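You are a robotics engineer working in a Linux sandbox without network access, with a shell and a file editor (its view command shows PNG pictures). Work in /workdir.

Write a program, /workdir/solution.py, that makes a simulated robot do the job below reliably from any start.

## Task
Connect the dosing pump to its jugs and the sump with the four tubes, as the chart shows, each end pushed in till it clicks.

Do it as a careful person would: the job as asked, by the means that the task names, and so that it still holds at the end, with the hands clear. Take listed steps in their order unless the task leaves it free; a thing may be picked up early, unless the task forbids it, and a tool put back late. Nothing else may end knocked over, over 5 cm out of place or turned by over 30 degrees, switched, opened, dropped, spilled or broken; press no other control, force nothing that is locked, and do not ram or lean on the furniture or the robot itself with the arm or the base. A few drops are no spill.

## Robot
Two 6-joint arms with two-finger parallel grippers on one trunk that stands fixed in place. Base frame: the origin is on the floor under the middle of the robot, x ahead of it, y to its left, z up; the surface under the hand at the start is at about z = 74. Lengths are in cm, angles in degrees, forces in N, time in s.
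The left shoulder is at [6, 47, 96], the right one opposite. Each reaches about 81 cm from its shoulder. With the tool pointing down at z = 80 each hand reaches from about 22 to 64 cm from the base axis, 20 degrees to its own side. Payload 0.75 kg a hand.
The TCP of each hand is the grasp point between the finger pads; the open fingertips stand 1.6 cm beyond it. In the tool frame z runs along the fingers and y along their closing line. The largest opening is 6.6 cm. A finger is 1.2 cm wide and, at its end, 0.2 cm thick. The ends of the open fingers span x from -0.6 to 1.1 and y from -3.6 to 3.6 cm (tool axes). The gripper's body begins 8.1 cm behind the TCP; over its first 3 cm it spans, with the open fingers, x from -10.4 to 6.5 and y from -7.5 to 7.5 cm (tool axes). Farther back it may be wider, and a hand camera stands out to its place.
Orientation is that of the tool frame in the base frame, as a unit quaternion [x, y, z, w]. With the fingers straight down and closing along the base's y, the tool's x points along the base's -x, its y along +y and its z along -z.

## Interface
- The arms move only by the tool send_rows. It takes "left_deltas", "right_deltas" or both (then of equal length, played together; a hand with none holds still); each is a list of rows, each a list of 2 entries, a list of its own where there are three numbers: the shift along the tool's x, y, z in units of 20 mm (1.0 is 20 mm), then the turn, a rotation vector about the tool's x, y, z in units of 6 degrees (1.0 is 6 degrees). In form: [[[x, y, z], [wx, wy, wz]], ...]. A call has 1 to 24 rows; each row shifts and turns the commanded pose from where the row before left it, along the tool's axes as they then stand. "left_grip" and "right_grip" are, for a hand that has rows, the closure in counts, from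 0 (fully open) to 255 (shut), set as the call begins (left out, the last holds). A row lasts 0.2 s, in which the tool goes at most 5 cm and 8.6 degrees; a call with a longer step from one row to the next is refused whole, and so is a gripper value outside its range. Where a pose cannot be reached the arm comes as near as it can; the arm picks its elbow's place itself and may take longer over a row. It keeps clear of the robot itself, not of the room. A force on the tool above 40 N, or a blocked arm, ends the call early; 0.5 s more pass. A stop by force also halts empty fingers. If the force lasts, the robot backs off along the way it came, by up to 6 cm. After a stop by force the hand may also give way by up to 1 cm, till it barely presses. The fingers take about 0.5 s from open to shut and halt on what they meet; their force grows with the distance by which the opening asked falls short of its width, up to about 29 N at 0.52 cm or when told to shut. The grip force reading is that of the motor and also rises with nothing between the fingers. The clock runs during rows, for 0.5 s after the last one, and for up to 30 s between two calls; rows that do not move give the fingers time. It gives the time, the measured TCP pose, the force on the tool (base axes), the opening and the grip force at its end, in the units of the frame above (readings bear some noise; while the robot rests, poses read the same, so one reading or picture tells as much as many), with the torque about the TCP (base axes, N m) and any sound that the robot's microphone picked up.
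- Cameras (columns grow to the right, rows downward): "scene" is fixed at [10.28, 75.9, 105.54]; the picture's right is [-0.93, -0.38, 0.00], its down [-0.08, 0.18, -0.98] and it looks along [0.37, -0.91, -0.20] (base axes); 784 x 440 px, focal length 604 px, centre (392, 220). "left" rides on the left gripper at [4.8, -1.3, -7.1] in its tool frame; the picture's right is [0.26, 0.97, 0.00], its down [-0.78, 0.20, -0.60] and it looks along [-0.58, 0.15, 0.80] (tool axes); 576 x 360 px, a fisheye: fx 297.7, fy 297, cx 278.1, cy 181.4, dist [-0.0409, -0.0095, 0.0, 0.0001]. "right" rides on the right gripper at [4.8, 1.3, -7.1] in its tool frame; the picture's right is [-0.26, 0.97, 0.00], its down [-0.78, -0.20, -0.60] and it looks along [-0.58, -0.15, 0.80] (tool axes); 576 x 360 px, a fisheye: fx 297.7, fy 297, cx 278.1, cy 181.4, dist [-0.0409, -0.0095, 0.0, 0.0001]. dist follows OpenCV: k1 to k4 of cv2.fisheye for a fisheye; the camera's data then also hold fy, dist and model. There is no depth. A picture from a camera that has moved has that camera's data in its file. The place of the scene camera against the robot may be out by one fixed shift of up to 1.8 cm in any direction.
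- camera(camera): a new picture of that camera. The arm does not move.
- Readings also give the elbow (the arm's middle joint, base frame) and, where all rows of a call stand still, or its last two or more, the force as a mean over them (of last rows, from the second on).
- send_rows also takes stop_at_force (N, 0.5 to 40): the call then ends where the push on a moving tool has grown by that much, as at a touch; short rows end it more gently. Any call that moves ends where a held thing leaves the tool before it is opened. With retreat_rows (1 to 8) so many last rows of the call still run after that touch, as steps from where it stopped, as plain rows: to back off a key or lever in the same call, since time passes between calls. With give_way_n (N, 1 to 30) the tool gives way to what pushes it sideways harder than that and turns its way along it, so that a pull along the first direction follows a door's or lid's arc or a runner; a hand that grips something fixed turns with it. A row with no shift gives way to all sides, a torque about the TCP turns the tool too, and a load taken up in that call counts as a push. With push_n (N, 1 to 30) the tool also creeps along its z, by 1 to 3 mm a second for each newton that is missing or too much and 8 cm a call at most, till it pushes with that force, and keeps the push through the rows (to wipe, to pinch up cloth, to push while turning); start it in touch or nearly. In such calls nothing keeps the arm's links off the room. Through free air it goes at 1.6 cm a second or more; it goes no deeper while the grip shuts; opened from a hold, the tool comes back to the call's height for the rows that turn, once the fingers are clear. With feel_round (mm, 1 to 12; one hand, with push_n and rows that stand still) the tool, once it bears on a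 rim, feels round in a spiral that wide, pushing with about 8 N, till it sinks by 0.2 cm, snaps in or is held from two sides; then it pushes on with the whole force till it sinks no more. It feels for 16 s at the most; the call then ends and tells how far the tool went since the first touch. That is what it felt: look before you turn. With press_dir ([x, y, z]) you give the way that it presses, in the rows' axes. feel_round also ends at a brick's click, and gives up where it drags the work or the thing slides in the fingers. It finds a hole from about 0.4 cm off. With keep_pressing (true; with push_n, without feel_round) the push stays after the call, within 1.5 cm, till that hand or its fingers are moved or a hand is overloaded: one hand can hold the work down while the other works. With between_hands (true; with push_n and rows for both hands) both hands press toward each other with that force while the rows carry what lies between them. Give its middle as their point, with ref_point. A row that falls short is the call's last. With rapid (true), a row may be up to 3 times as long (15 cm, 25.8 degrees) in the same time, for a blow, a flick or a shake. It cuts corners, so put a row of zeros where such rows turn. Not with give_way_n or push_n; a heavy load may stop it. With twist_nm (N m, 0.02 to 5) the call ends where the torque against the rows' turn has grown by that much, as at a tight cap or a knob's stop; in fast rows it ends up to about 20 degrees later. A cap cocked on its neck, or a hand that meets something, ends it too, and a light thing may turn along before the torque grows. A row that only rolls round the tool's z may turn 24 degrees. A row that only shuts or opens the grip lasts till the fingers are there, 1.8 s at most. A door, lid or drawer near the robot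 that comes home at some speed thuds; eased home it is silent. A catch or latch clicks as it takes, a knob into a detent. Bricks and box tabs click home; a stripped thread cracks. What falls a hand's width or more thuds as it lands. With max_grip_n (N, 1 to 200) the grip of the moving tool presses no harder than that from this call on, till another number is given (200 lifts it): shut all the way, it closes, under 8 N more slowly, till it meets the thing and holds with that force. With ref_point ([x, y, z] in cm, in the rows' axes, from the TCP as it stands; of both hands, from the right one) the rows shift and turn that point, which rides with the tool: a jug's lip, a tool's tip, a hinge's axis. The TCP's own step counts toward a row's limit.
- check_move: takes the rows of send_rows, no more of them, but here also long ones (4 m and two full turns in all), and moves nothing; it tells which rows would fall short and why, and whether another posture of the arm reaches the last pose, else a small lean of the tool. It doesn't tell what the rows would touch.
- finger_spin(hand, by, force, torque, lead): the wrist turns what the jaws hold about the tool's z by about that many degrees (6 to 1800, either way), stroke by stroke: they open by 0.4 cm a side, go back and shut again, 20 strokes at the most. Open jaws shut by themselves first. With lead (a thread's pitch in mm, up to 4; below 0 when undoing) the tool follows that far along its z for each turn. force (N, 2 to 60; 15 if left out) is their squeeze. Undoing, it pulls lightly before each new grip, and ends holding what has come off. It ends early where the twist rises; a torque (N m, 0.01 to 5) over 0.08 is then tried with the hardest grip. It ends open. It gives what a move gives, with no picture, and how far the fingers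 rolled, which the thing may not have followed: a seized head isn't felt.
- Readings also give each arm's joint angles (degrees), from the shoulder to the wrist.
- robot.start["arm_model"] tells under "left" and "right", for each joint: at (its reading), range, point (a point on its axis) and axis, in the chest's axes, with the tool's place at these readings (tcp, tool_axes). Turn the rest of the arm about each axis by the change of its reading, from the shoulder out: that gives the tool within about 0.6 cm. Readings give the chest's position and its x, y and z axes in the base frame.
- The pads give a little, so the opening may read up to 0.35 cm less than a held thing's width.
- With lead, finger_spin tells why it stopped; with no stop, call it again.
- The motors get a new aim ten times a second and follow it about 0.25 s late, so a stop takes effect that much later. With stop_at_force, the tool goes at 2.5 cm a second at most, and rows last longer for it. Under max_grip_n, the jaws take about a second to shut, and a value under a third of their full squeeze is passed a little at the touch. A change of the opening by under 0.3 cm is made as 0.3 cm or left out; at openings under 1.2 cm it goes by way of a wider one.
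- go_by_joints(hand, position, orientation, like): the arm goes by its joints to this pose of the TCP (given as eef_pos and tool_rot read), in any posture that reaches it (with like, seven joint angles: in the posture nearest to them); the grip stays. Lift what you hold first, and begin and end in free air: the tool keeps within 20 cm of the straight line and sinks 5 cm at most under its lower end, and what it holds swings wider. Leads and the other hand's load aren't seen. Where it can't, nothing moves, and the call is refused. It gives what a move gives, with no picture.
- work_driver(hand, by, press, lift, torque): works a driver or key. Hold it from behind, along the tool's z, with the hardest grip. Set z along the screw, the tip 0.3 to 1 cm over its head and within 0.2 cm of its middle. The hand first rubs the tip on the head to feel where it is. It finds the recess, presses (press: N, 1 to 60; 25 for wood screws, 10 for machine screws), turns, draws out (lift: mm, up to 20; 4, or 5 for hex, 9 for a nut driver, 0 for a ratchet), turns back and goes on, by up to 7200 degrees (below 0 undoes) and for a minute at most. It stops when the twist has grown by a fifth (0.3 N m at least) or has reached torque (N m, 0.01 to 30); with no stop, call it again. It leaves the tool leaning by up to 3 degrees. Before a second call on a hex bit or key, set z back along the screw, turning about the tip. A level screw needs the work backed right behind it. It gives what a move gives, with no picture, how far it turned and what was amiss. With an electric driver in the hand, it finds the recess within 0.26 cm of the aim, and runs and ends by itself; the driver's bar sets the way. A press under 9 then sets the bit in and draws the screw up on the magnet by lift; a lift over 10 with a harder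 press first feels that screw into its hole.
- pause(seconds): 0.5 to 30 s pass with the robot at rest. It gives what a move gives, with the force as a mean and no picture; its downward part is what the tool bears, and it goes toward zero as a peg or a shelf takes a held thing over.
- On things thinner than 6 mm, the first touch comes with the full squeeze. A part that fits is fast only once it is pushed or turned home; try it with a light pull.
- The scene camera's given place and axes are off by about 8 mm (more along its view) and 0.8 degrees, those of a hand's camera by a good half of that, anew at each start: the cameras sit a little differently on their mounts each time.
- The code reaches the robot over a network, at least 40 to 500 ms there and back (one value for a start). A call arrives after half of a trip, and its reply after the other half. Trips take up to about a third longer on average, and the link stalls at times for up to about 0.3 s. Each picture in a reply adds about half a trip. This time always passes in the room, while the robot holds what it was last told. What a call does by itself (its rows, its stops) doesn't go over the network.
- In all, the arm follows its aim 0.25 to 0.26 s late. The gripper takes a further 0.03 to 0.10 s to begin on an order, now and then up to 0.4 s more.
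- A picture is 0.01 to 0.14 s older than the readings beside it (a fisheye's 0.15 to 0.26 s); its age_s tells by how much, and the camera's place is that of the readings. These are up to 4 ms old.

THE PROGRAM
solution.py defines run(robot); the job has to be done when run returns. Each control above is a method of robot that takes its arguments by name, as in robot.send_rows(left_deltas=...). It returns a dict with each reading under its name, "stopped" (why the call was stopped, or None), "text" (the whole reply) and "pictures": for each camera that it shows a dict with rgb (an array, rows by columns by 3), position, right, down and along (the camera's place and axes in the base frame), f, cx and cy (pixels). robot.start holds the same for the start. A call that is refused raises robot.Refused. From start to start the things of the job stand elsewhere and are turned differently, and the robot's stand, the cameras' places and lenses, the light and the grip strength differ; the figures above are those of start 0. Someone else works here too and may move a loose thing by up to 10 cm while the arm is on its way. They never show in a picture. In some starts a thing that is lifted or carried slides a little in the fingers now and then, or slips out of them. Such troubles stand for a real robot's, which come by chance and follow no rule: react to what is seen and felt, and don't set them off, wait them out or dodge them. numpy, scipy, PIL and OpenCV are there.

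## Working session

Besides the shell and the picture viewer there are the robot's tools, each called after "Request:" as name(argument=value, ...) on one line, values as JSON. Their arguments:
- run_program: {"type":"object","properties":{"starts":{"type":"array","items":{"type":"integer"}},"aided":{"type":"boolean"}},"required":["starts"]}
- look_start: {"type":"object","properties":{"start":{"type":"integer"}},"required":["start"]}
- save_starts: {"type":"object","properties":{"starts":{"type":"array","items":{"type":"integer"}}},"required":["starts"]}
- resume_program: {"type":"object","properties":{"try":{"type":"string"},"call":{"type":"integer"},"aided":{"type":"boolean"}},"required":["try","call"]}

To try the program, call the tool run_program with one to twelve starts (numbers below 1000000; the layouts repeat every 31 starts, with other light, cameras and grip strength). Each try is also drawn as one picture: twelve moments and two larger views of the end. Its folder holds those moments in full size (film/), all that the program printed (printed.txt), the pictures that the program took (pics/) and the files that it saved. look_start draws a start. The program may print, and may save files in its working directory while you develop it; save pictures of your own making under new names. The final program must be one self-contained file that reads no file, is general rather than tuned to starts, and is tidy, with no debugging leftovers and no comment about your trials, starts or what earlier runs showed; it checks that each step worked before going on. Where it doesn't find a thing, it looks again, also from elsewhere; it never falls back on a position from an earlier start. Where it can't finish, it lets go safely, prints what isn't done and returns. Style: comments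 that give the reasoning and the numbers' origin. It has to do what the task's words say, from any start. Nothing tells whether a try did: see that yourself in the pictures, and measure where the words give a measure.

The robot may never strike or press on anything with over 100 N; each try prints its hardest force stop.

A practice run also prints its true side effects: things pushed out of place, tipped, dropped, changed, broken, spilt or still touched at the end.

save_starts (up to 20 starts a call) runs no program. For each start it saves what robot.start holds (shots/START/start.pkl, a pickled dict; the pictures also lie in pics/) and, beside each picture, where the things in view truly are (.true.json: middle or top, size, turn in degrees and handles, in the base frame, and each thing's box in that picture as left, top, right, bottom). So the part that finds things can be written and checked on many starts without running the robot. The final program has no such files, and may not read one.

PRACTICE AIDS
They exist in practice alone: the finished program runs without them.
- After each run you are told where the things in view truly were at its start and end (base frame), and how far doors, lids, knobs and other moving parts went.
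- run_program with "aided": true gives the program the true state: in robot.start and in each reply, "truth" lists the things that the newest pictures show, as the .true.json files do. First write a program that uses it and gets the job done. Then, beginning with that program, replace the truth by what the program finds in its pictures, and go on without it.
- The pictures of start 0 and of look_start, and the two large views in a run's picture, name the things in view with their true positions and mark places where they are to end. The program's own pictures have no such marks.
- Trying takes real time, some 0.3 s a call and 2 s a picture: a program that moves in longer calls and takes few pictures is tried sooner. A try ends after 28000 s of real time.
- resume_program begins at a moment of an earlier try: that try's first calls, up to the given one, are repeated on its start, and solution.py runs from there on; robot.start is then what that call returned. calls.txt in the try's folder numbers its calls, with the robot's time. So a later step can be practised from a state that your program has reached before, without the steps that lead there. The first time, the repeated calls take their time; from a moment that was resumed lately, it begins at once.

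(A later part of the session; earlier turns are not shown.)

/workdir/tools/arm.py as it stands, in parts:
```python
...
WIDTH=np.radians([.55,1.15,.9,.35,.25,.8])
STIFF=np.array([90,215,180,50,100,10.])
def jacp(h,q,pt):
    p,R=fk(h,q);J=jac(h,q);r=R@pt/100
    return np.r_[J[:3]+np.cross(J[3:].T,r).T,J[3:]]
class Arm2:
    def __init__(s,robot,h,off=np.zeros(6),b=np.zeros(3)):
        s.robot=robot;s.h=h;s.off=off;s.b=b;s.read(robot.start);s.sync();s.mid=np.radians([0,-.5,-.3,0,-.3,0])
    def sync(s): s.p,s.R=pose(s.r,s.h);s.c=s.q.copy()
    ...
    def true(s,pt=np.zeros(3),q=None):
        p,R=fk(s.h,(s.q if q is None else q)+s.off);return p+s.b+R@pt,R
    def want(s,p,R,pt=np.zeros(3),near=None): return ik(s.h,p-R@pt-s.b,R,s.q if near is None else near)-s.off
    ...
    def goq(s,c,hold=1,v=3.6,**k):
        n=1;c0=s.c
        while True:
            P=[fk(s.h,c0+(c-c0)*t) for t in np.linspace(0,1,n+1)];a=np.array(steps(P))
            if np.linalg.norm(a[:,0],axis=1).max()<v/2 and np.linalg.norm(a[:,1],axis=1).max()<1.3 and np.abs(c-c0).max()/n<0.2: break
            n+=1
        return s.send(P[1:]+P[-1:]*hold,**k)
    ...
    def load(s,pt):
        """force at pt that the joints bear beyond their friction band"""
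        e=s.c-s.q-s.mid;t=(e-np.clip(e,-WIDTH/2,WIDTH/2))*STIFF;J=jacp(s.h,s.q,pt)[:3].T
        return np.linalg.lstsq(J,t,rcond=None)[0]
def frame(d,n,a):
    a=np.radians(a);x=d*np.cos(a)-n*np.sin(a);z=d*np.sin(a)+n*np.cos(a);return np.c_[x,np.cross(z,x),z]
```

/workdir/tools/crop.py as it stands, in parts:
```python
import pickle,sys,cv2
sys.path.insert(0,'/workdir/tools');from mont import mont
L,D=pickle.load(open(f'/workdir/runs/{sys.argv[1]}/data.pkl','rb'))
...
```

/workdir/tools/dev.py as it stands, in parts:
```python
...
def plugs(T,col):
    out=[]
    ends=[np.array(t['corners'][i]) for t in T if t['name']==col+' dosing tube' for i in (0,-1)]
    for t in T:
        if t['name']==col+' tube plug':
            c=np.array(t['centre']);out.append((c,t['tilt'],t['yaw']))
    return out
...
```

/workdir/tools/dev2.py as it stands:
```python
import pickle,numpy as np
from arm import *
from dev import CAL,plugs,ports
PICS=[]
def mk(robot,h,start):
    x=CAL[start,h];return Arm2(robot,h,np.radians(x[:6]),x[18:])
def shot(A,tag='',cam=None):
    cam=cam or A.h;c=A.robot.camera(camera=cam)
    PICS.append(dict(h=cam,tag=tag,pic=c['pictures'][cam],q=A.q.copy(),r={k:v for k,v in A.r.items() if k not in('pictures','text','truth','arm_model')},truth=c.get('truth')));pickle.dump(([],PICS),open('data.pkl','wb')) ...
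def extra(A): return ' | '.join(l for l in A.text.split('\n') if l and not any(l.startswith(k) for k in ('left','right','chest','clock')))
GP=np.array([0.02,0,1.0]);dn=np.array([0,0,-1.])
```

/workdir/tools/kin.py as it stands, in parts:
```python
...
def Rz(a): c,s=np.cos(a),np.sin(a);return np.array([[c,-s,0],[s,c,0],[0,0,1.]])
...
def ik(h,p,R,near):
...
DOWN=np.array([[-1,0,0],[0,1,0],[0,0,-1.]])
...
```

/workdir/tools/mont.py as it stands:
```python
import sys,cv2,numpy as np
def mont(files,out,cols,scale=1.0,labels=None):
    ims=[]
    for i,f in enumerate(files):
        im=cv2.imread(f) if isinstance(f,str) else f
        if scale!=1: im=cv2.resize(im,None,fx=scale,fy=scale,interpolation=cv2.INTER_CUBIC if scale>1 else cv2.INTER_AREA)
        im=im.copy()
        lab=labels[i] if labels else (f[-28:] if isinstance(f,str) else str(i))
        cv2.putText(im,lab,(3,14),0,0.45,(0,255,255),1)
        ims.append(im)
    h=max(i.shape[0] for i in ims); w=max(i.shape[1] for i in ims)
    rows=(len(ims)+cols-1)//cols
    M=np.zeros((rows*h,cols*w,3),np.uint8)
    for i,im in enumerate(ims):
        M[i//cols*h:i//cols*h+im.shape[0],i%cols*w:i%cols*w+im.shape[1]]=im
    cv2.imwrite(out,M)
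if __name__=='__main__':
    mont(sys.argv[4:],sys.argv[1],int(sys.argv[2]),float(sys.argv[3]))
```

View /workdir/v/a.png

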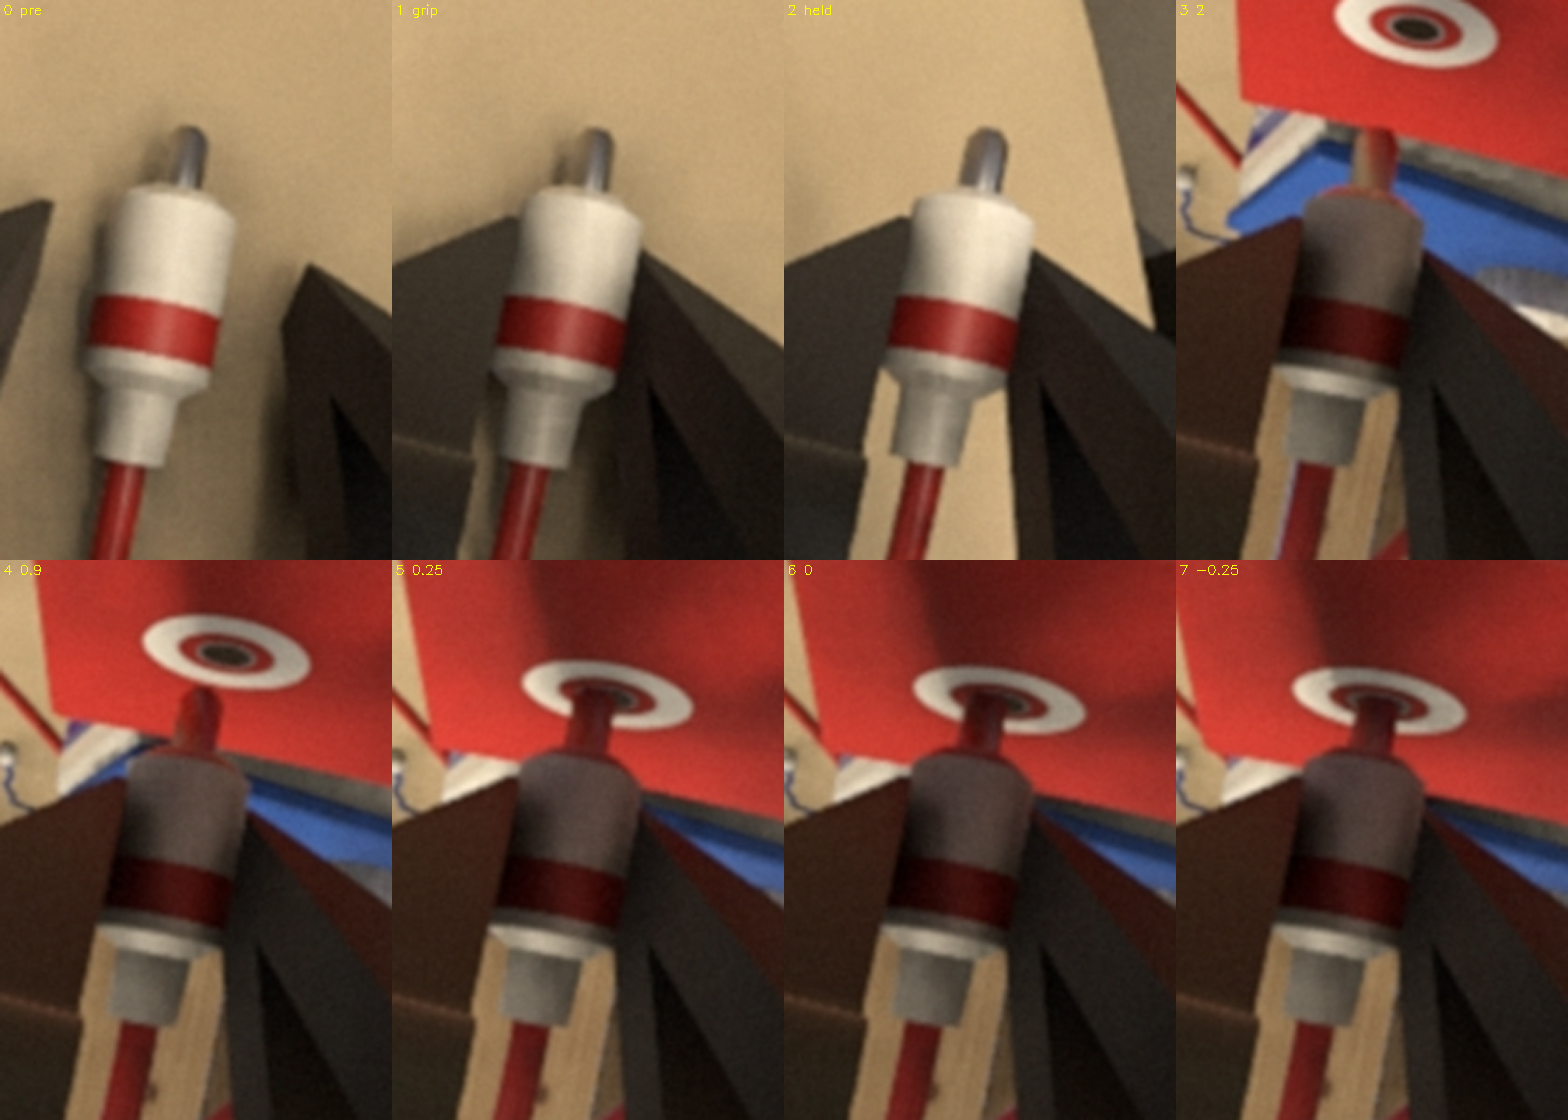

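```bash
cd /workdir; tail -4 runs/015_start0/calls.txt; cat > solution.py <<'EOF'
import sys,pickle;sys.path.insert(0,'/workdir/tools')
from dev2 import *
def run(robot):
    robot.start=dict(robot.pause(seconds=.5))
    A=mk(robot,'left',0);A.__dict__.update(pickle.load(open('/workdir/runs/015_start0/state.pkl','rb')));a=40
    port=np.array([47.6,24.35,84.5]);Ri=frame(dn,Rz(-1.7)@[1,0,0],a)
    tip=GP+np.array([np.cos(np.radians(a)),0,np.sin(np.radians(a))])*2.25
    def rep(tag,pic=True):
        s=''
        if pic: s=[(c-port,t) for c,t,y in plugs(shot(A,tag),'red') if c[2]>80]
        print(tag,A.true(tip)[0]-port,np.degrees(Rot.from_matrix(A.true()[1]@Ri.T).as_rotvec()),np.degrees(A.c-A.q-A.mid),A.F,A.load(tip),s,extra(A))
    rep('s')
    xy=A.true(tip)[0][:2]
    for f in (4,6,8,10,13,16,19,22,25,28):
        z=A.true(tip)[0][2]
        q=A.want(np.r_[xy,z-.15],Ri,tip);t=jacp('left',q,GP)[:3].T@[0,0,-f]
        d=A.want(np.r_[xy,z-1],Ri,tip)-q
        A.goq(q+A.mid+np.clip(d/.003,-1,1)*WIDTH/2+t/STIFF,hold=3,v=.4,learn=False);rep(f)
        if 'click' in A.text: break
    pickle.dump({k:getattr(A,k) for k in ('p','R','c','mid')},open('state.pkl','wb'))
EOF
```

```text
29 40.0 s send_rows
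30 40.1 s camera
31 41.1 s send_rows
32 41.2 s camera
```

Request:
resume_program(try="015_start0", call=32, aided=true)

```text
start 0: the program crashed; ended at 42 s after 2 calls; force stops 0; side effects: dose a jug plug is still touched; picture: runs/016_start0/film.png
truly, at the start (base frame, cm): red dosing tube middle [35.8, 4.9, 74.3]; red tube plug middle [29.0, -4.7, 74.8], turned -19.0 degrees; red tube plug middle [33.3, -6.3, 74.8], turned 158.0 degrees; blue dosing tube middle [30.5, 20.3, 74.4]; blue tube plug middle [28.7, 8.7, 74.8], turned -179.0 degrees; blue tube plug middle [33.3, 8.9, 74.8], turned 6.0 degrees; red dosing tube middle [28.1, -34.3, 74.4]; red tube plug middle [26.5, -22.7, 74.8], turned -2.0 degrees; red tube plug middle [31.1, -23.0, 74.8], turned 175.0 degrees; blue dosing tube middle [38.5, -32.1, 74.4]; blue tube plug middle [37.3, -20.5, 74.8], turned 173.0 degrees; blue tube plug middle [41.9, -20.9, 74.8], turned -2.0 degrees; nano sump middle [50.9, -29.0, 79.3], turned -88.0 degrees; twin dosing pump middle [52.0, -5.0, 78.0], turned -85.0 degrees; buffer jug middle [50.6, 12.3, 79.9], turned -107.0 degrees; calcium jug middle [50.6, 24.3, 79.9], turned -91.0 degrees
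truly, at the end (base frame, cm): red dosing tube middle [48.1, 13.0, 85.8]; red tube plug middle [47.5, 24.4, 86.5], turned 82.0 degrees; red tube plug middle [36.7, 6.8, 75.4], turned -166.0 degrees; blue dosing tube middle [30.5, 20.3, 74.4]; blue tube plug middle [28.7, 8.7, 74.8], turned -179.0 degrees; blue tube plug middle [33.3, 8.9, 74.8], turned 3.0 degrees; red dosing tube middle [28.1, -34.3, 74.4]; red tube plug middle [26.5, -22.7, 74.8], turned -2.0 degrees; red tube plug middle [31.1, -23.0, 74.8], turned 175.0 degrees; blue dosing tube middle [38.5, -32.1, 74.4]; blue tube plug middle [37.3, -20.5, 74.8], turned 173.0 degrees; blue tube plug middle [41.9, -20.9, 74.8], turned -2.0 degrees; calcium jug middle [50.5, 24.3, 79.9], turned -92.0 degrees; buffer jug middle [50.6, 12.3, 79.9], turned -107.0 degrees; twin dosing pump middle [52.0, -5.0, 78.0], turned -85.0 degrees; tubing chart middle [73.5, 5.6, 87.3], turned -91.0 degrees
Traceback (most recent call last):
  File "solution.py", line 12, in run
    rep('s')
    ~~~^^^^^
  File "solution.py", line 11, in rep
    print(tag,A.true(tip)[0]-port,np.degrees(Rot.from_matrix(A.true()[1]@Ri.T).as_rotvec()),np.degrees(A.c-A.q-A.mid),A.F,A.load(tip),s,extra(A))
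                                                                                                                                        ~~~~~^^^
  File "/workdir/tools/dev2.py", line 10, in extra
    def extra(A): return ' | '.join(l for l in A.text.split('\n') if l and not any(l.startswith(k) for k in ('left','right','chest','clock')))
                                               ^^^^^^
AttributeError: 'Arm2' object has no attribute 'text'
```

```bash
cd /workdir; sed -i "s/s.robot=robot;s.h=h;s.off=off/s.text='';s.robot=robot;s.h=h;s.off=off/" tools/arm.py
```

```text
(no output)
```

Request:
resume_program(try="015_start0", call=32, aided=true)

```text
start 0: the program ran to its end; ended at 59 s after 22 calls; force stops 0; side effects: dose a jug plug is still touched; picture: runs/017_start0/film.png
truly, at the start (base frame, cm): red dosing tube middle [35.8, 4.9, 74.3]; red tube plug middle [29.0, -4.7, 74.8], turned -19.0 degrees; red tube plug middle [33.3, -6.3, 74.8], turned 158.0 degrees; blue dosing tube middle [30.5, 20.3, 74.4]; blue tube plug middle [28.7, 8.7, 74.8], turned -179.0 degrees; blue tube plug middle [33.3, 8.9, 74.8], turned 6.0 degrees; red dosing tube middle [28.1, -34.3, 74.4]; red tube plug middle [26.5, -22.7, 74.8], turned -2.0 degrees; red tube plug middle [31.1, -23.0, 74.8], turned 175.0 degrees; blue dosing tube middle [38.5, -32.1, 74.4]; blue tube plug middle [37.3, -20.5, 74.8], turned 173.0 degrees; blue tube plug middle [41.9, -20.9, 74.8], turned -2.0 degrees; nano sump middle [50.9, -29.0, 79.3], turned -88.0 degrees; twin dosing pump middle [52.0, -5.0, 78.0], turned -85.0 degrees; buffer jug middle [50.6, 12.3, 79.9], turned -107.0 degrees; calcium jug middle [50.6, 24.3, 79.9], turned -91.0 degrees
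truly, at the end (base frame, cm): red dosing tube middle [48.2, 12.9, 85.4]; red tube plug middle [47.5, 24.4, 85.7], turned 82.0 degrees; red tube plug middle [36.7, 6.8, 75.4], turned -172.0 degrees; blue dosing tube middle [30.5, 20.3, 74.4]; blue tube plug middle [28.7, 8.7, 74.8], turned -179.0 degrees; blue tube plug middle [33.3, 8.9, 74.8], turned 3.0 degrees; red dosing tube middle [28.1, -34.3, 74.4]; red tube plug middle [26.5, -22.7, 74.8], turned -2.0 degrees; red tube plug middle [31.1, -23.0, 74.8], turned 175.0 degrees; blue dosing tube middle [38.5, -32.1, 74.4]; blue tube plug middle [37.3, -20.5, 74.8], turned 173.0 degrees; blue tube plug middle [41.9, -20.9, 74.8], turned -2.0 degrees; calcium jug middle [50.5, 24.3, 79.9], turned -92.0 degrees; buffer jug middle [50.6, 12.3, 79.9], turned -107.0 degrees; twin dosing pump middle [52.0, -5.0, 78.0], turned -85.0 degrees; tubing chart middle [73.5, 5.6, 87.3], turned -91.0 degrees
s [ 0.1  -0.14  0.11] [-0.76 -0.89 -0.02] [ 0.3   0.87  0.51  0.33 -0.28  0.36] [ 1.11 -0.15  5.83] [ 1.07 -0.56 -2.6 ] [(array([-0.1 ,  0.05,  2.  ]), 1)] 
4 [ 0.13 -0.14  0.01] [-0.69 -0.37  0.25] [-0.22  1.15  0.27  1.34 -0.16 -0.61] [-1.87  0.06  7.78] [ 1.44 -0.67 -4.6 ] [(array([-0.1 ,  0.05,  1.9 ]), 0)] 
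6 [ 0.13 -0.15 -0.1 ] [-0.71 -0.25  0.32] [-0.21  1.34  0.48  1.66 -0.29 -0.47] [ 0.9   0.5  11.02] [ 2.14 -0.97 -6.34] [(array([-0.1 ,  0.05,  1.8 ]), 0)] 
8 [ 0.12 -0.13 -0.19] [-0.63 -0.16  0.25] [-0.23  1.57  0.73  1.8  -0.51 -0.34] [-1.03  0.45 13.75] [ 1.98 -0.88 -8.43] [(array([-0.1 ,  0.05,  1.7 ]), 0)] 
10 [ 0.13 -0.14 -0.25] [-0.66 -0.08  0.29] [-0.23  1.81  0.94  2.1  -0.67 -0.2 ] [-0.59  0.91 16.01] [  1.79  -0.75 -10.54] [(array([-0.1 ,  0.05,  1.7 ]), 0)] 
13 [ 0.13 -0.14 -0.29] [-0.6  -0.11  0.31] [-0.21  2.23  1.15  2.48 -0.78 -0.15] [ 3.45  0.23 18.81] [  2.08  -1.   -13.94] [(array([-0.1 ,  0.05,  1.6 ]), 0)] 
16 [ 0.12 -0.13 -0.67] [-0.38  0.14  0.5 ] [-0.16  2.24  1.35  2.9  -0.61 -0.07] [ 1.72 -1.89 17.22] [  0.02   0.16 -13.58] [(array([-0.1 ,  0.05,  1.2 ]), 0)] heard: snap
19 [ 0.14 -0.13 -0.67] [-0.35 -0.01  0.44] [-0.14  3.06  1.61  3.11 -0.98  0.3 ] [-0.31 -0.73 23.56] [  2.32  -1.38 -20.59] [(array([-0.1 ,  0.05,  1.2 ]), 0)] 
22 [ 0.14 -0.12 -0.69] [-0.36 -0.04  0.39] [-0.15  3.41  1.83  3.54 -1.15  0.22] [ 1.49 -0.28 28.18] [  2.38  -1.4  -23.57] [(array([-0.1 ,  0.05,  1.2 ]), 0)] 
25 [ 0.15 -0.12 -0.71] [-0.36 -0.03  0.42] [-0.15  3.75  2.07  4.   -1.29  0.23] [ 2.52 -0.21 31.68] [  2.23  -1.31 -26.41] [(array([-0.1 ,  0.05,  1.2 ]), 0)] 
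28 [ 0.14 -0.1  -0.77] [-0.33 -0.06  0.31] [-0.17  4.04  2.32  4.38 -1.46  0.12] [-1.04 -1.36 32.99] [  1.93  -1.12 -28.92] [(array([-0.1 ,  0.05,  1.2 ]), 0)]
```

```bash
cd /workdir; cat runs/006_start0/solution.py; cat > tools/t7.py <<'EOF'
import sys,pickle;sys.path.insert(0,'tools')
from mont import mont
D=pickle.load(open('runs/006_start1/data.pkl','rb'));print(len(D))
I=range(0,len(D),2)
mont([D[i]['pic']['rgb'][...,::-1] for i in I][:12],'v/a.png',3,.9,[f"{i} {D[i]['h']} {D[i]['tag']}" for i in I])
import glob,json,numpy as np
for s in range(31):
    T={}
    for f in glob.glob(f'shots/{s}/pics/*.true.json'):
        for t in json.load(open(f))['things']: T[t['name'],tuple(t['centre'])]=t
    o={n.split()[0][:4]+n.split()[-1][:1]:(c[0],c[1],t['yaw']+90) for (n,c),t in T.items() if 'tube' not in n and 'tubing' not in n}
    print(s,' '.join('%s(%.0f,%.0f,%.0f)'%(k,*o[k]) for k in sorted(o,key=lambda k:-o[k][1])),'|',' '.join('%s%.0f,%.0f'%(n[0],c[0],c[1]) for (n,c),t in sorted(T.items(),key=lambda k:-k[0][1][1]) if 'plug' in n))
EOF
python3 tools/t7.py
```

```text
import sys,pickle;sys.path.insert(0,'/workdir/tools')
from kin import *
def run(robot):
    D=[]
    def shot(A,tag):
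        c=robot.camera(camera=A.h);D.append(dict(h=A.h,tag=tag,pic=c['pictures'][A.h],r={k:v for k,v in A.r.items() if k not in('pictures','text','truth','arm_model')},truth=c.get('truth')))
    arms={h:Arm(robot,h) for h in ['left','right']}
    arms['right'].go([30,-40,108],DOWN)
    for h in ['left','right']:
        A=arms[h];sg=1 if h=='left' else -1
        A.go([30,20*sg,102],DOWN,hold=1,grip=0)
        for p,R in [([30,20,100],DOWN),([30,5,98],Rx(-.3*sg)@DOWN),([44,28,98],DOWN),([44,10,98],DOWN),([46,2,94],Rx(-.4*sg)@DOWN),([44,8,94],Rz(-.2*sg)@Ry(-.6)@DOWN),([46,8,90],Rz(-.2*sg)@Ry(-1.)@DOWN),([47,20,92],Rz(-.0*sg)@Ry(-1.)@DOWN),([46,-3,90],Rz(-.3*sg)@Ry(-1.)@DOWN),([36,10,98],DOWN),
                    ([35,5,92],Rz(sg*np.pi/2)@Ry(.5)@DOWN),([35,5,84],Rz(sg*np.pi/2)@Ry(.5)@DOWN),([35,15,98],DOWN)]:
            p=np.array(p,float)*[1,sg,1]
            q=ik(h,p,R,joints(A.r,h))
            if q is None or (q<LO).any() or (q>HI).any(): print('no',h,p,q);continue
            A.go(p,R,hold=2);shot(A,'s')
        A.go([30,40*sg,108],DOWN)
    pickle.dump(D,open('data.pkl','wb'))
26
0 calcj(51,24,-1) buffj(51,12,-17) twinp(52,-5,5) nanos(51,-29,2) | b33,9 b29,9 r29,-5 r33,-6 b37,-20 b42,-21 r26,-23 r31,-23
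1 calcj(58,28,-1) buffj(58,18,-2) twinp(57,-0,1) nanos(58,-22,4) | r50,6 r42,2 b34,-1 b38,-2 b45,-16 r33,-16 b48,-16 r38,-17
2 calcj(53,24,2) buffj(51,12,-3) twinp(56,-4,-2) nanos(55,-27,-2) | b34,11 b29,10 r45,-3 r40,-4 b41,-17 b45,-19 r34,-24 r29,-26
3 calcj(54,19,2) buffj(57,8,2) twinp(55,-9,9) | r40,6 r44,4 b34,-11 b30,-12 b40,-22 r34,-25 b44,-25 r28,-29
4 calcj(50,34,-3) buffj(52,22,-3) twinp(50,6,-3) nanos(51,-19,-7) | b33,22 b28,22 r41,17 r36,16 r28,8 r24,7 b34,-4 b38,-6
5 calcj(46,13,-5) buffj(42,2,1) twinp(44,-16,-6) nanos(47,-38,0) | b27,2 b23,2 r30,-12 r25,-13 b34,-23 b29,-25 r27,-33 r22,-34
6 calcj(55,15,-5) buffj(59,2,13) twinp(56,-15,-5) nanos(57,-38,11) | b36,-4 b32,-5 r33,-15 r37,-16 b41,-18 b46,-18 r29,-29 r34,-30
7 buffj(55,16,6) twinp(56,-0,-8) nanos(56,-26,-7) | b35,13 b32,11 r40,10 r44,9 r39,-1 r35,-3 b45,-8 b41,-10
8 calcj(56,30,-8) buffj(53,16,6) twinp(54,0,-3) nanos(57,-22,8) | b38,13 b34,11 r40,0 r36,-1 b42,-15 b47,-16 r35,-16 r30,-17
9 calcj(52,23,-1) buffj(54,11,-7) twinp(54,-6,-6) nanos(53,-29,7) | r41,0 r44,-2 b34,-4 b29,-5 b45,-13 b40,-13 r34,-15 r30,-16
10 calcj(50,19,0) buffj(47,7,-11) twinp(52,-11,-11) nanos(52,-34,1) | b27,4 b34,3 r35,-9 r31,-9 b42,-14 b38,-14 r28,-20 r24,-20
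11 calcj(49,19,5) buffj(49,6,-15) twinp(49,-11,-2) nanos(53,-36,-4) | b28,-0 b23,-1 r38,-10 r30,-11 r34,-11 r25,-11 b35,-24 b39,-25
12 buffj(51,18,-3) twinp(53,1,6) nanos(56,-23,3) | r39,7 r44,7 b44,1 b39,-1 b40,-8 b44,-8 r32,-13 r37,-14
13 calcj(58,28,3) buffj(57,16,-10) twinp(59,-1,-5) nanos(55,-22,0) | b35,5 b40,5 r49,2 r45,2 b35,-2 b40,-2 r31,-10 r37,-12
14 calcj(54,19,0) buffj(52,7,-6) twinp(56,-11,5) nanos(54,-36,-4) | b39,-4 b43,-6 r33,-10 r38,-11 b37,-17 b41,-18 r29,-22 r34,-24
15 calcj(64,29,17) buffj(54,18,-2) twinp(54,1,-5) nanos(56,-24,-3) | b33,18 b37,16 r37,0 r41,-2 b39,-11 b44,-12 r32,-17 r36,-18
16 calcj(56,28,4) buffj(56,17,0) twinp(54,-0,8) nanos(55,-24,9) | b34,4 b30,4 r39,1 r44,0 b40,-8 b45,-8 r37,-10 r32,-13
17 calcj(58,30,5) buffj(58,18,11) twinp(55,0,-6) nanos(56,-22,13) | r41,16 r46,16 b29,11 b33,10 r46,2 r42,1 b40,-6 b44,-8
18 calcj(55,30,-14) buffj(55,18,2) twinp(57,2,-1) nanos(54,-22,-2) | b33,12 b37,11 r39,2 r43,1 r34,-7 r30,-8 b44,-9 b40,-9
19 calcj(51,33,4) buffj(53,22,2) twinp(54,4,1) nanos(57,-18,-3) | r42,8 r38,7 b28,5 b33,3 b40,0 b44,-1 r31,-12 r36,-13
20 buffj(54,8,0) twinp(54,-9,6) nanos(56,-32,11) | b32,3 b36,1 r33,-10 r37,-10 b40,-18 b44,-18 r30,-18 r34,-18
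21 calcj(55,33,5) buffj(56,20,0) twinp(57,4,-12) nanos(52,-20,-1) | r45,11 r41,10 b34,6 b38,4 b44,-1 b40,-3 r30,-3 r34,-4
22 calcj(55,30,0) buffj(54,18,3) twinp(55,1,12) nanos(57,-24,0) | b31,18 b35,16 r41,5 r44,2 b44,-4 b40,-5 r31,-12 r35,-14
23 calcj(48,36,5) buffj(49,24,12) twinp(50,6,3) nanos(48,-19,-1) | b27,18 b31,16 r40,7 r36,5 b40,-2 b35,-2 r30,-4 r26,-5
24 calcj(59,19,19) buffj(55,7,2) twinp(54,-10,-9) nanos(56,-34,3) | b39,-5 b44,-6 r38,-12 r33,-12 b39,-24 b44,-24 r34,-25 r29,-26
25 calcj(56,24,-5) buffj(52,13,-3) twinp(54,-4,-5) nanos(52,-27,2) | b36,8 b32,8 r35,-3 r39,-3 b39,-9 b43,-11 r31,-19 r29,-19
26 calcj(52,16,16) buffj(52,3,6) twinp(58,-14,-8) nanos(56,-37,-13) | b36,-3 b32,-5 r46,-10 r41,-12 r34,-13 r30,-15 b47,-18 b42,-18
27 calcj(49,25,-12) buffj(48,12,5) twinp(51,-4,-1) nanos(52,-27,4) | b25,3 b30,2 r43,-4 r38,-4 b33,-9 b30,-11 r27,-22 r31,-23
28 calcj(54,24,0) buffj(51,12,-3) twinp(52,-5,1) nanos(54,-28,1) | b29,9 b33,8 r40,1 r44,0 b35,-9 b39,-10 r31,-21 r36,-22
29 calcj(62,28,-2) buffj(55,18,-3) twinp(54,-0,-7) nanos(56,-25,0) | b42,15 b37,15 r39,4 r44,3 b38,-4 b42,-7 r37,-16 r42,-17
30 calcj(51,28,0) buffj(52,17,11) twinp(49,-1,0) nanos(51,-23,8) | b30,4 b26,3 r36,2 r40,-0 b37,-7 b33,-8 r24,-10 r29,-11
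```

View /workdir/v/a.png

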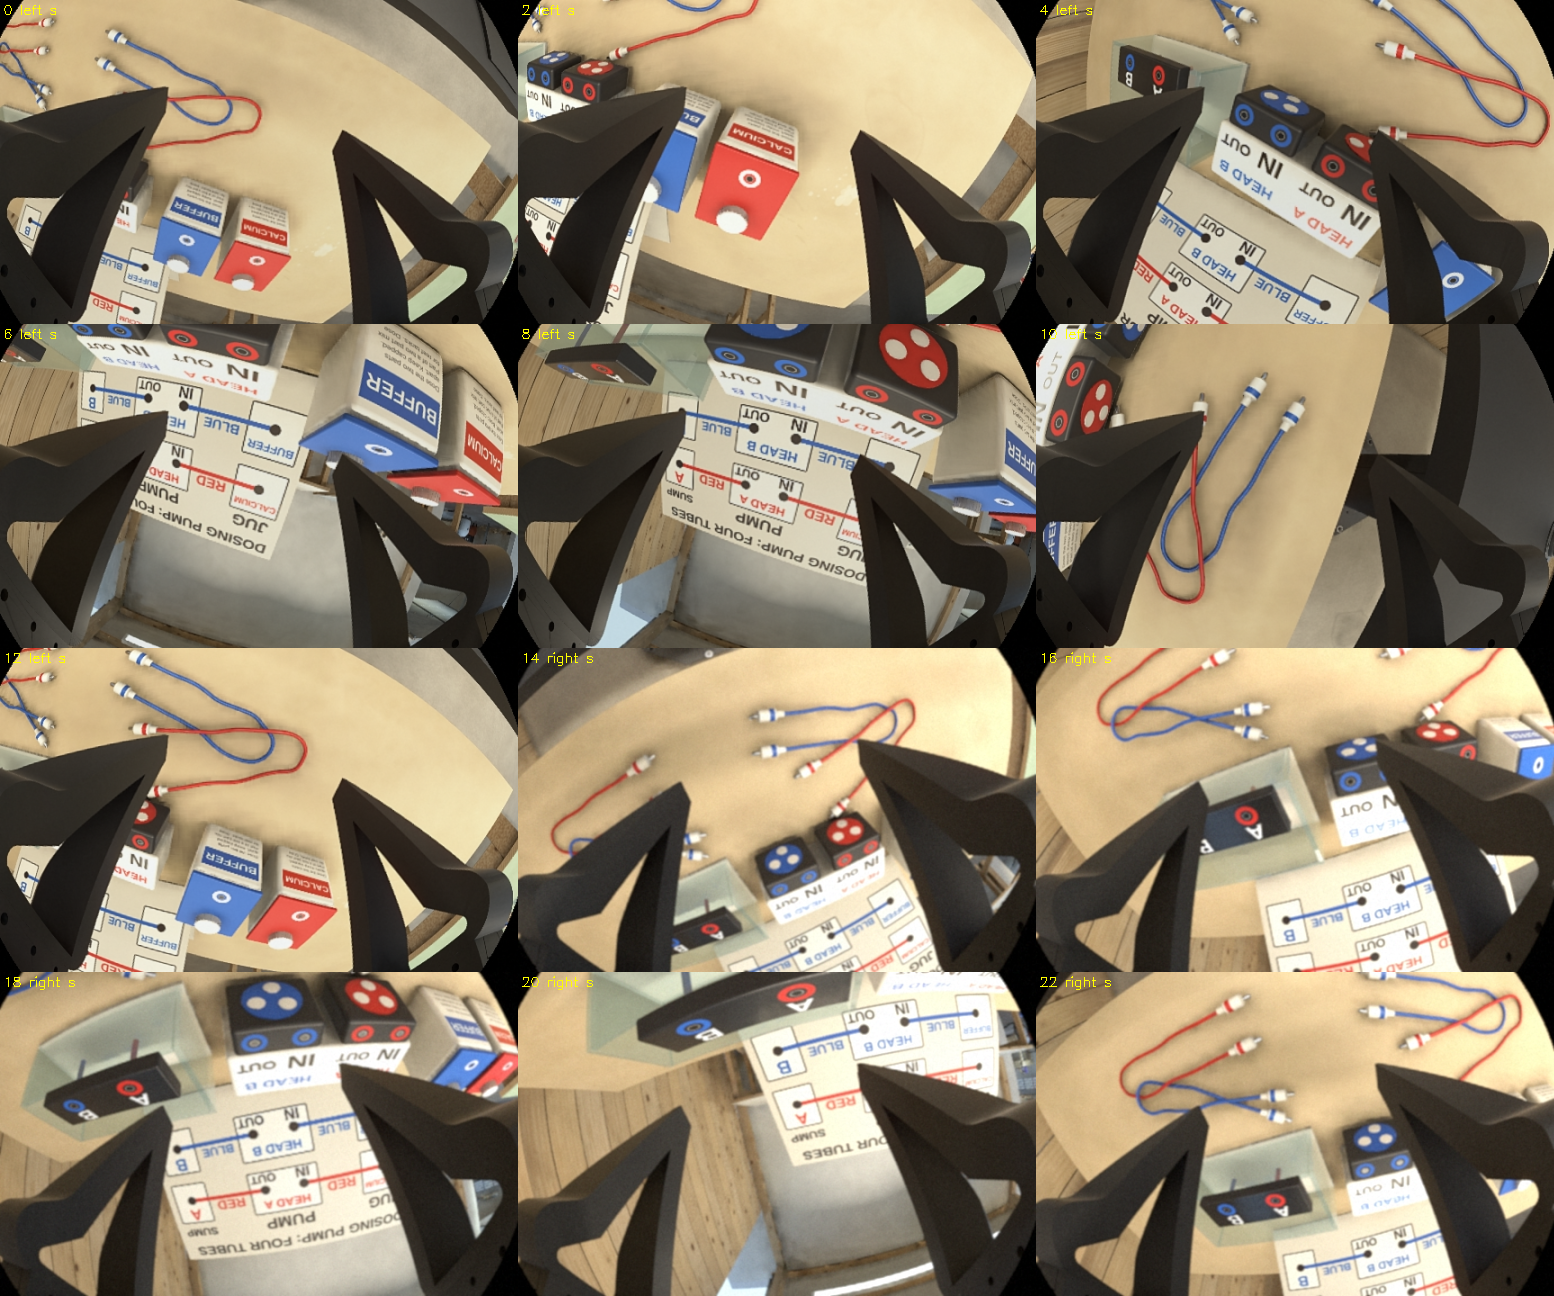

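```bash
cd /workdir; cat > tools/t7.py <<'EOF'
import sys,pickle;sys.path.insert(0,'tools')
from arm import *
for s in range(0,31,3):
    r=pickle.load(open(f'shots/{s}/start.pkl','rb'));print(s,r['left_eef_pos'],r['right_eef_pos'],r['left_tool_rot'],r['right_tool_rot'])
dn=np.array([0,0,-1.])
def ik1(h,p,R):
    return ik(h,p,R,np.array([0,0,1,0,50.,0]))
def hd(a): return Rz(np.radians(a))@[1,0,0]
V=[((22,42,108),DOWN),((27,18,102),DOWN),((42,24,102),DOWN),((42,4,102),DOWN),((27,-2,100),DOWN),
((33,8,96),frame(hd(-100),dn,38)),((35,-10,94),frame(hd(-100),dn,38)),((48,-6,99),frame(hd(-100),dn,38)),((50,20,99),frame(hd(-80),dn,30)),
((44,24,97),frame(dn,hd(-90),60)),((42,6,95),frame(dn,hd(-40),60))]
for p,R in V: print(p,np.degrees(ik1('left',np.array(p,float),R)))
EOF
python3 tools/t7.py
```

```text
0 [28.26, 6.08, 106.3] [35.57, -21.89, 102.15] [0.003, 1.0, 0.01, -0.005] [-0.001, 1.0, -0.006, -0.008]
3 [34.7, 6.31, 98.19] [28.87, -20.46, 110.84] [0.004, 1.0, 0.009, -0.007] [-0.002, 1.0, -0.007, -0.006]
6 [35.21, 2.02, 98.12] [42.02, -40.57, 108.11] [0.002, 1.0, 0.011, -0.006] [0.0, 1.0, -0.002, -0.009]
9 [33.87, 10.08, 103.17] [35.75, -21.68, 105.9] [0.003, 1.0, 0.01, -0.007] [-0.002, 1.0, -0.006, -0.008]
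12 [26.67, 11.34, 107.01] [36.72, -19.78, 100.53] [0.002, 1.0, 0.009, -0.005] [-0.002, 1.0, -0.007, -0.007]
15 [32.87, 13.1, 104.76] [33.13, -12.17, 98.37] [0.002, 1.0, 0.009, -0.007] [-0.002, 1.0, -0.008, -0.007]
18 [32.35, 14.23, 103.3] [31.68, -15.7, 102.51] [0.001, 1.0, 0.008, -0.008] [-0.002, 1.0, -0.008, -0.007]
21 [26.41, 11.88, 106.73] [32.99, -12.34, 98.32] [0.003, 1.0, 0.009, -0.005] [-0.003, 1.0, -0.009, -0.007]
24 [34.54, 7.31, 98.26] [40.29, -30.8, 107.45] [0.002, 1.0, 0.01, -0.006] [-0.001, 1.0, -0.005, -0.01]
27 [28.39, 5.39, 104.68] [39.41, -28.47, 105.4] [0.003, 1.0, 0.01, -0.006] [-0.001, 1.0, -0.004, -0.009]
30 [33.48, 11.15, 98.32] [31.1, -16.76, 109.02] [0.002, 1.0, 0.009, -0.007] [-0.002, 1.0, -0.008, -0.006]
(22, 42, 108) [-17.35 -36.24 118.08   0.    98.16 -17.35]
(27, 18, 102) [-54.09   0.23  97.44   0.    82.34 -54.09]
(42, 24, 102) [-32.57  13.46  80.01   0.    86.53 -32.57]AttributeError: 'NoneType' object has no attribute 'degrees'

The above exception was the direct cause of the following exception:

Traceback (most recent call last):
  File "/workdir/tools/t7.py", line 12, in <module>
    for p,R in V: print(p,np.degrees(ik1('left',np.array(p,float),R)))
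                          ~~~~~~~~~~^^^^^^^^^^^^^^^^^^^^^^^^^^^^^^^^^
TypeError: loop of ufunc does not support argument 0 of type NoneType which has no callable degrees method
```

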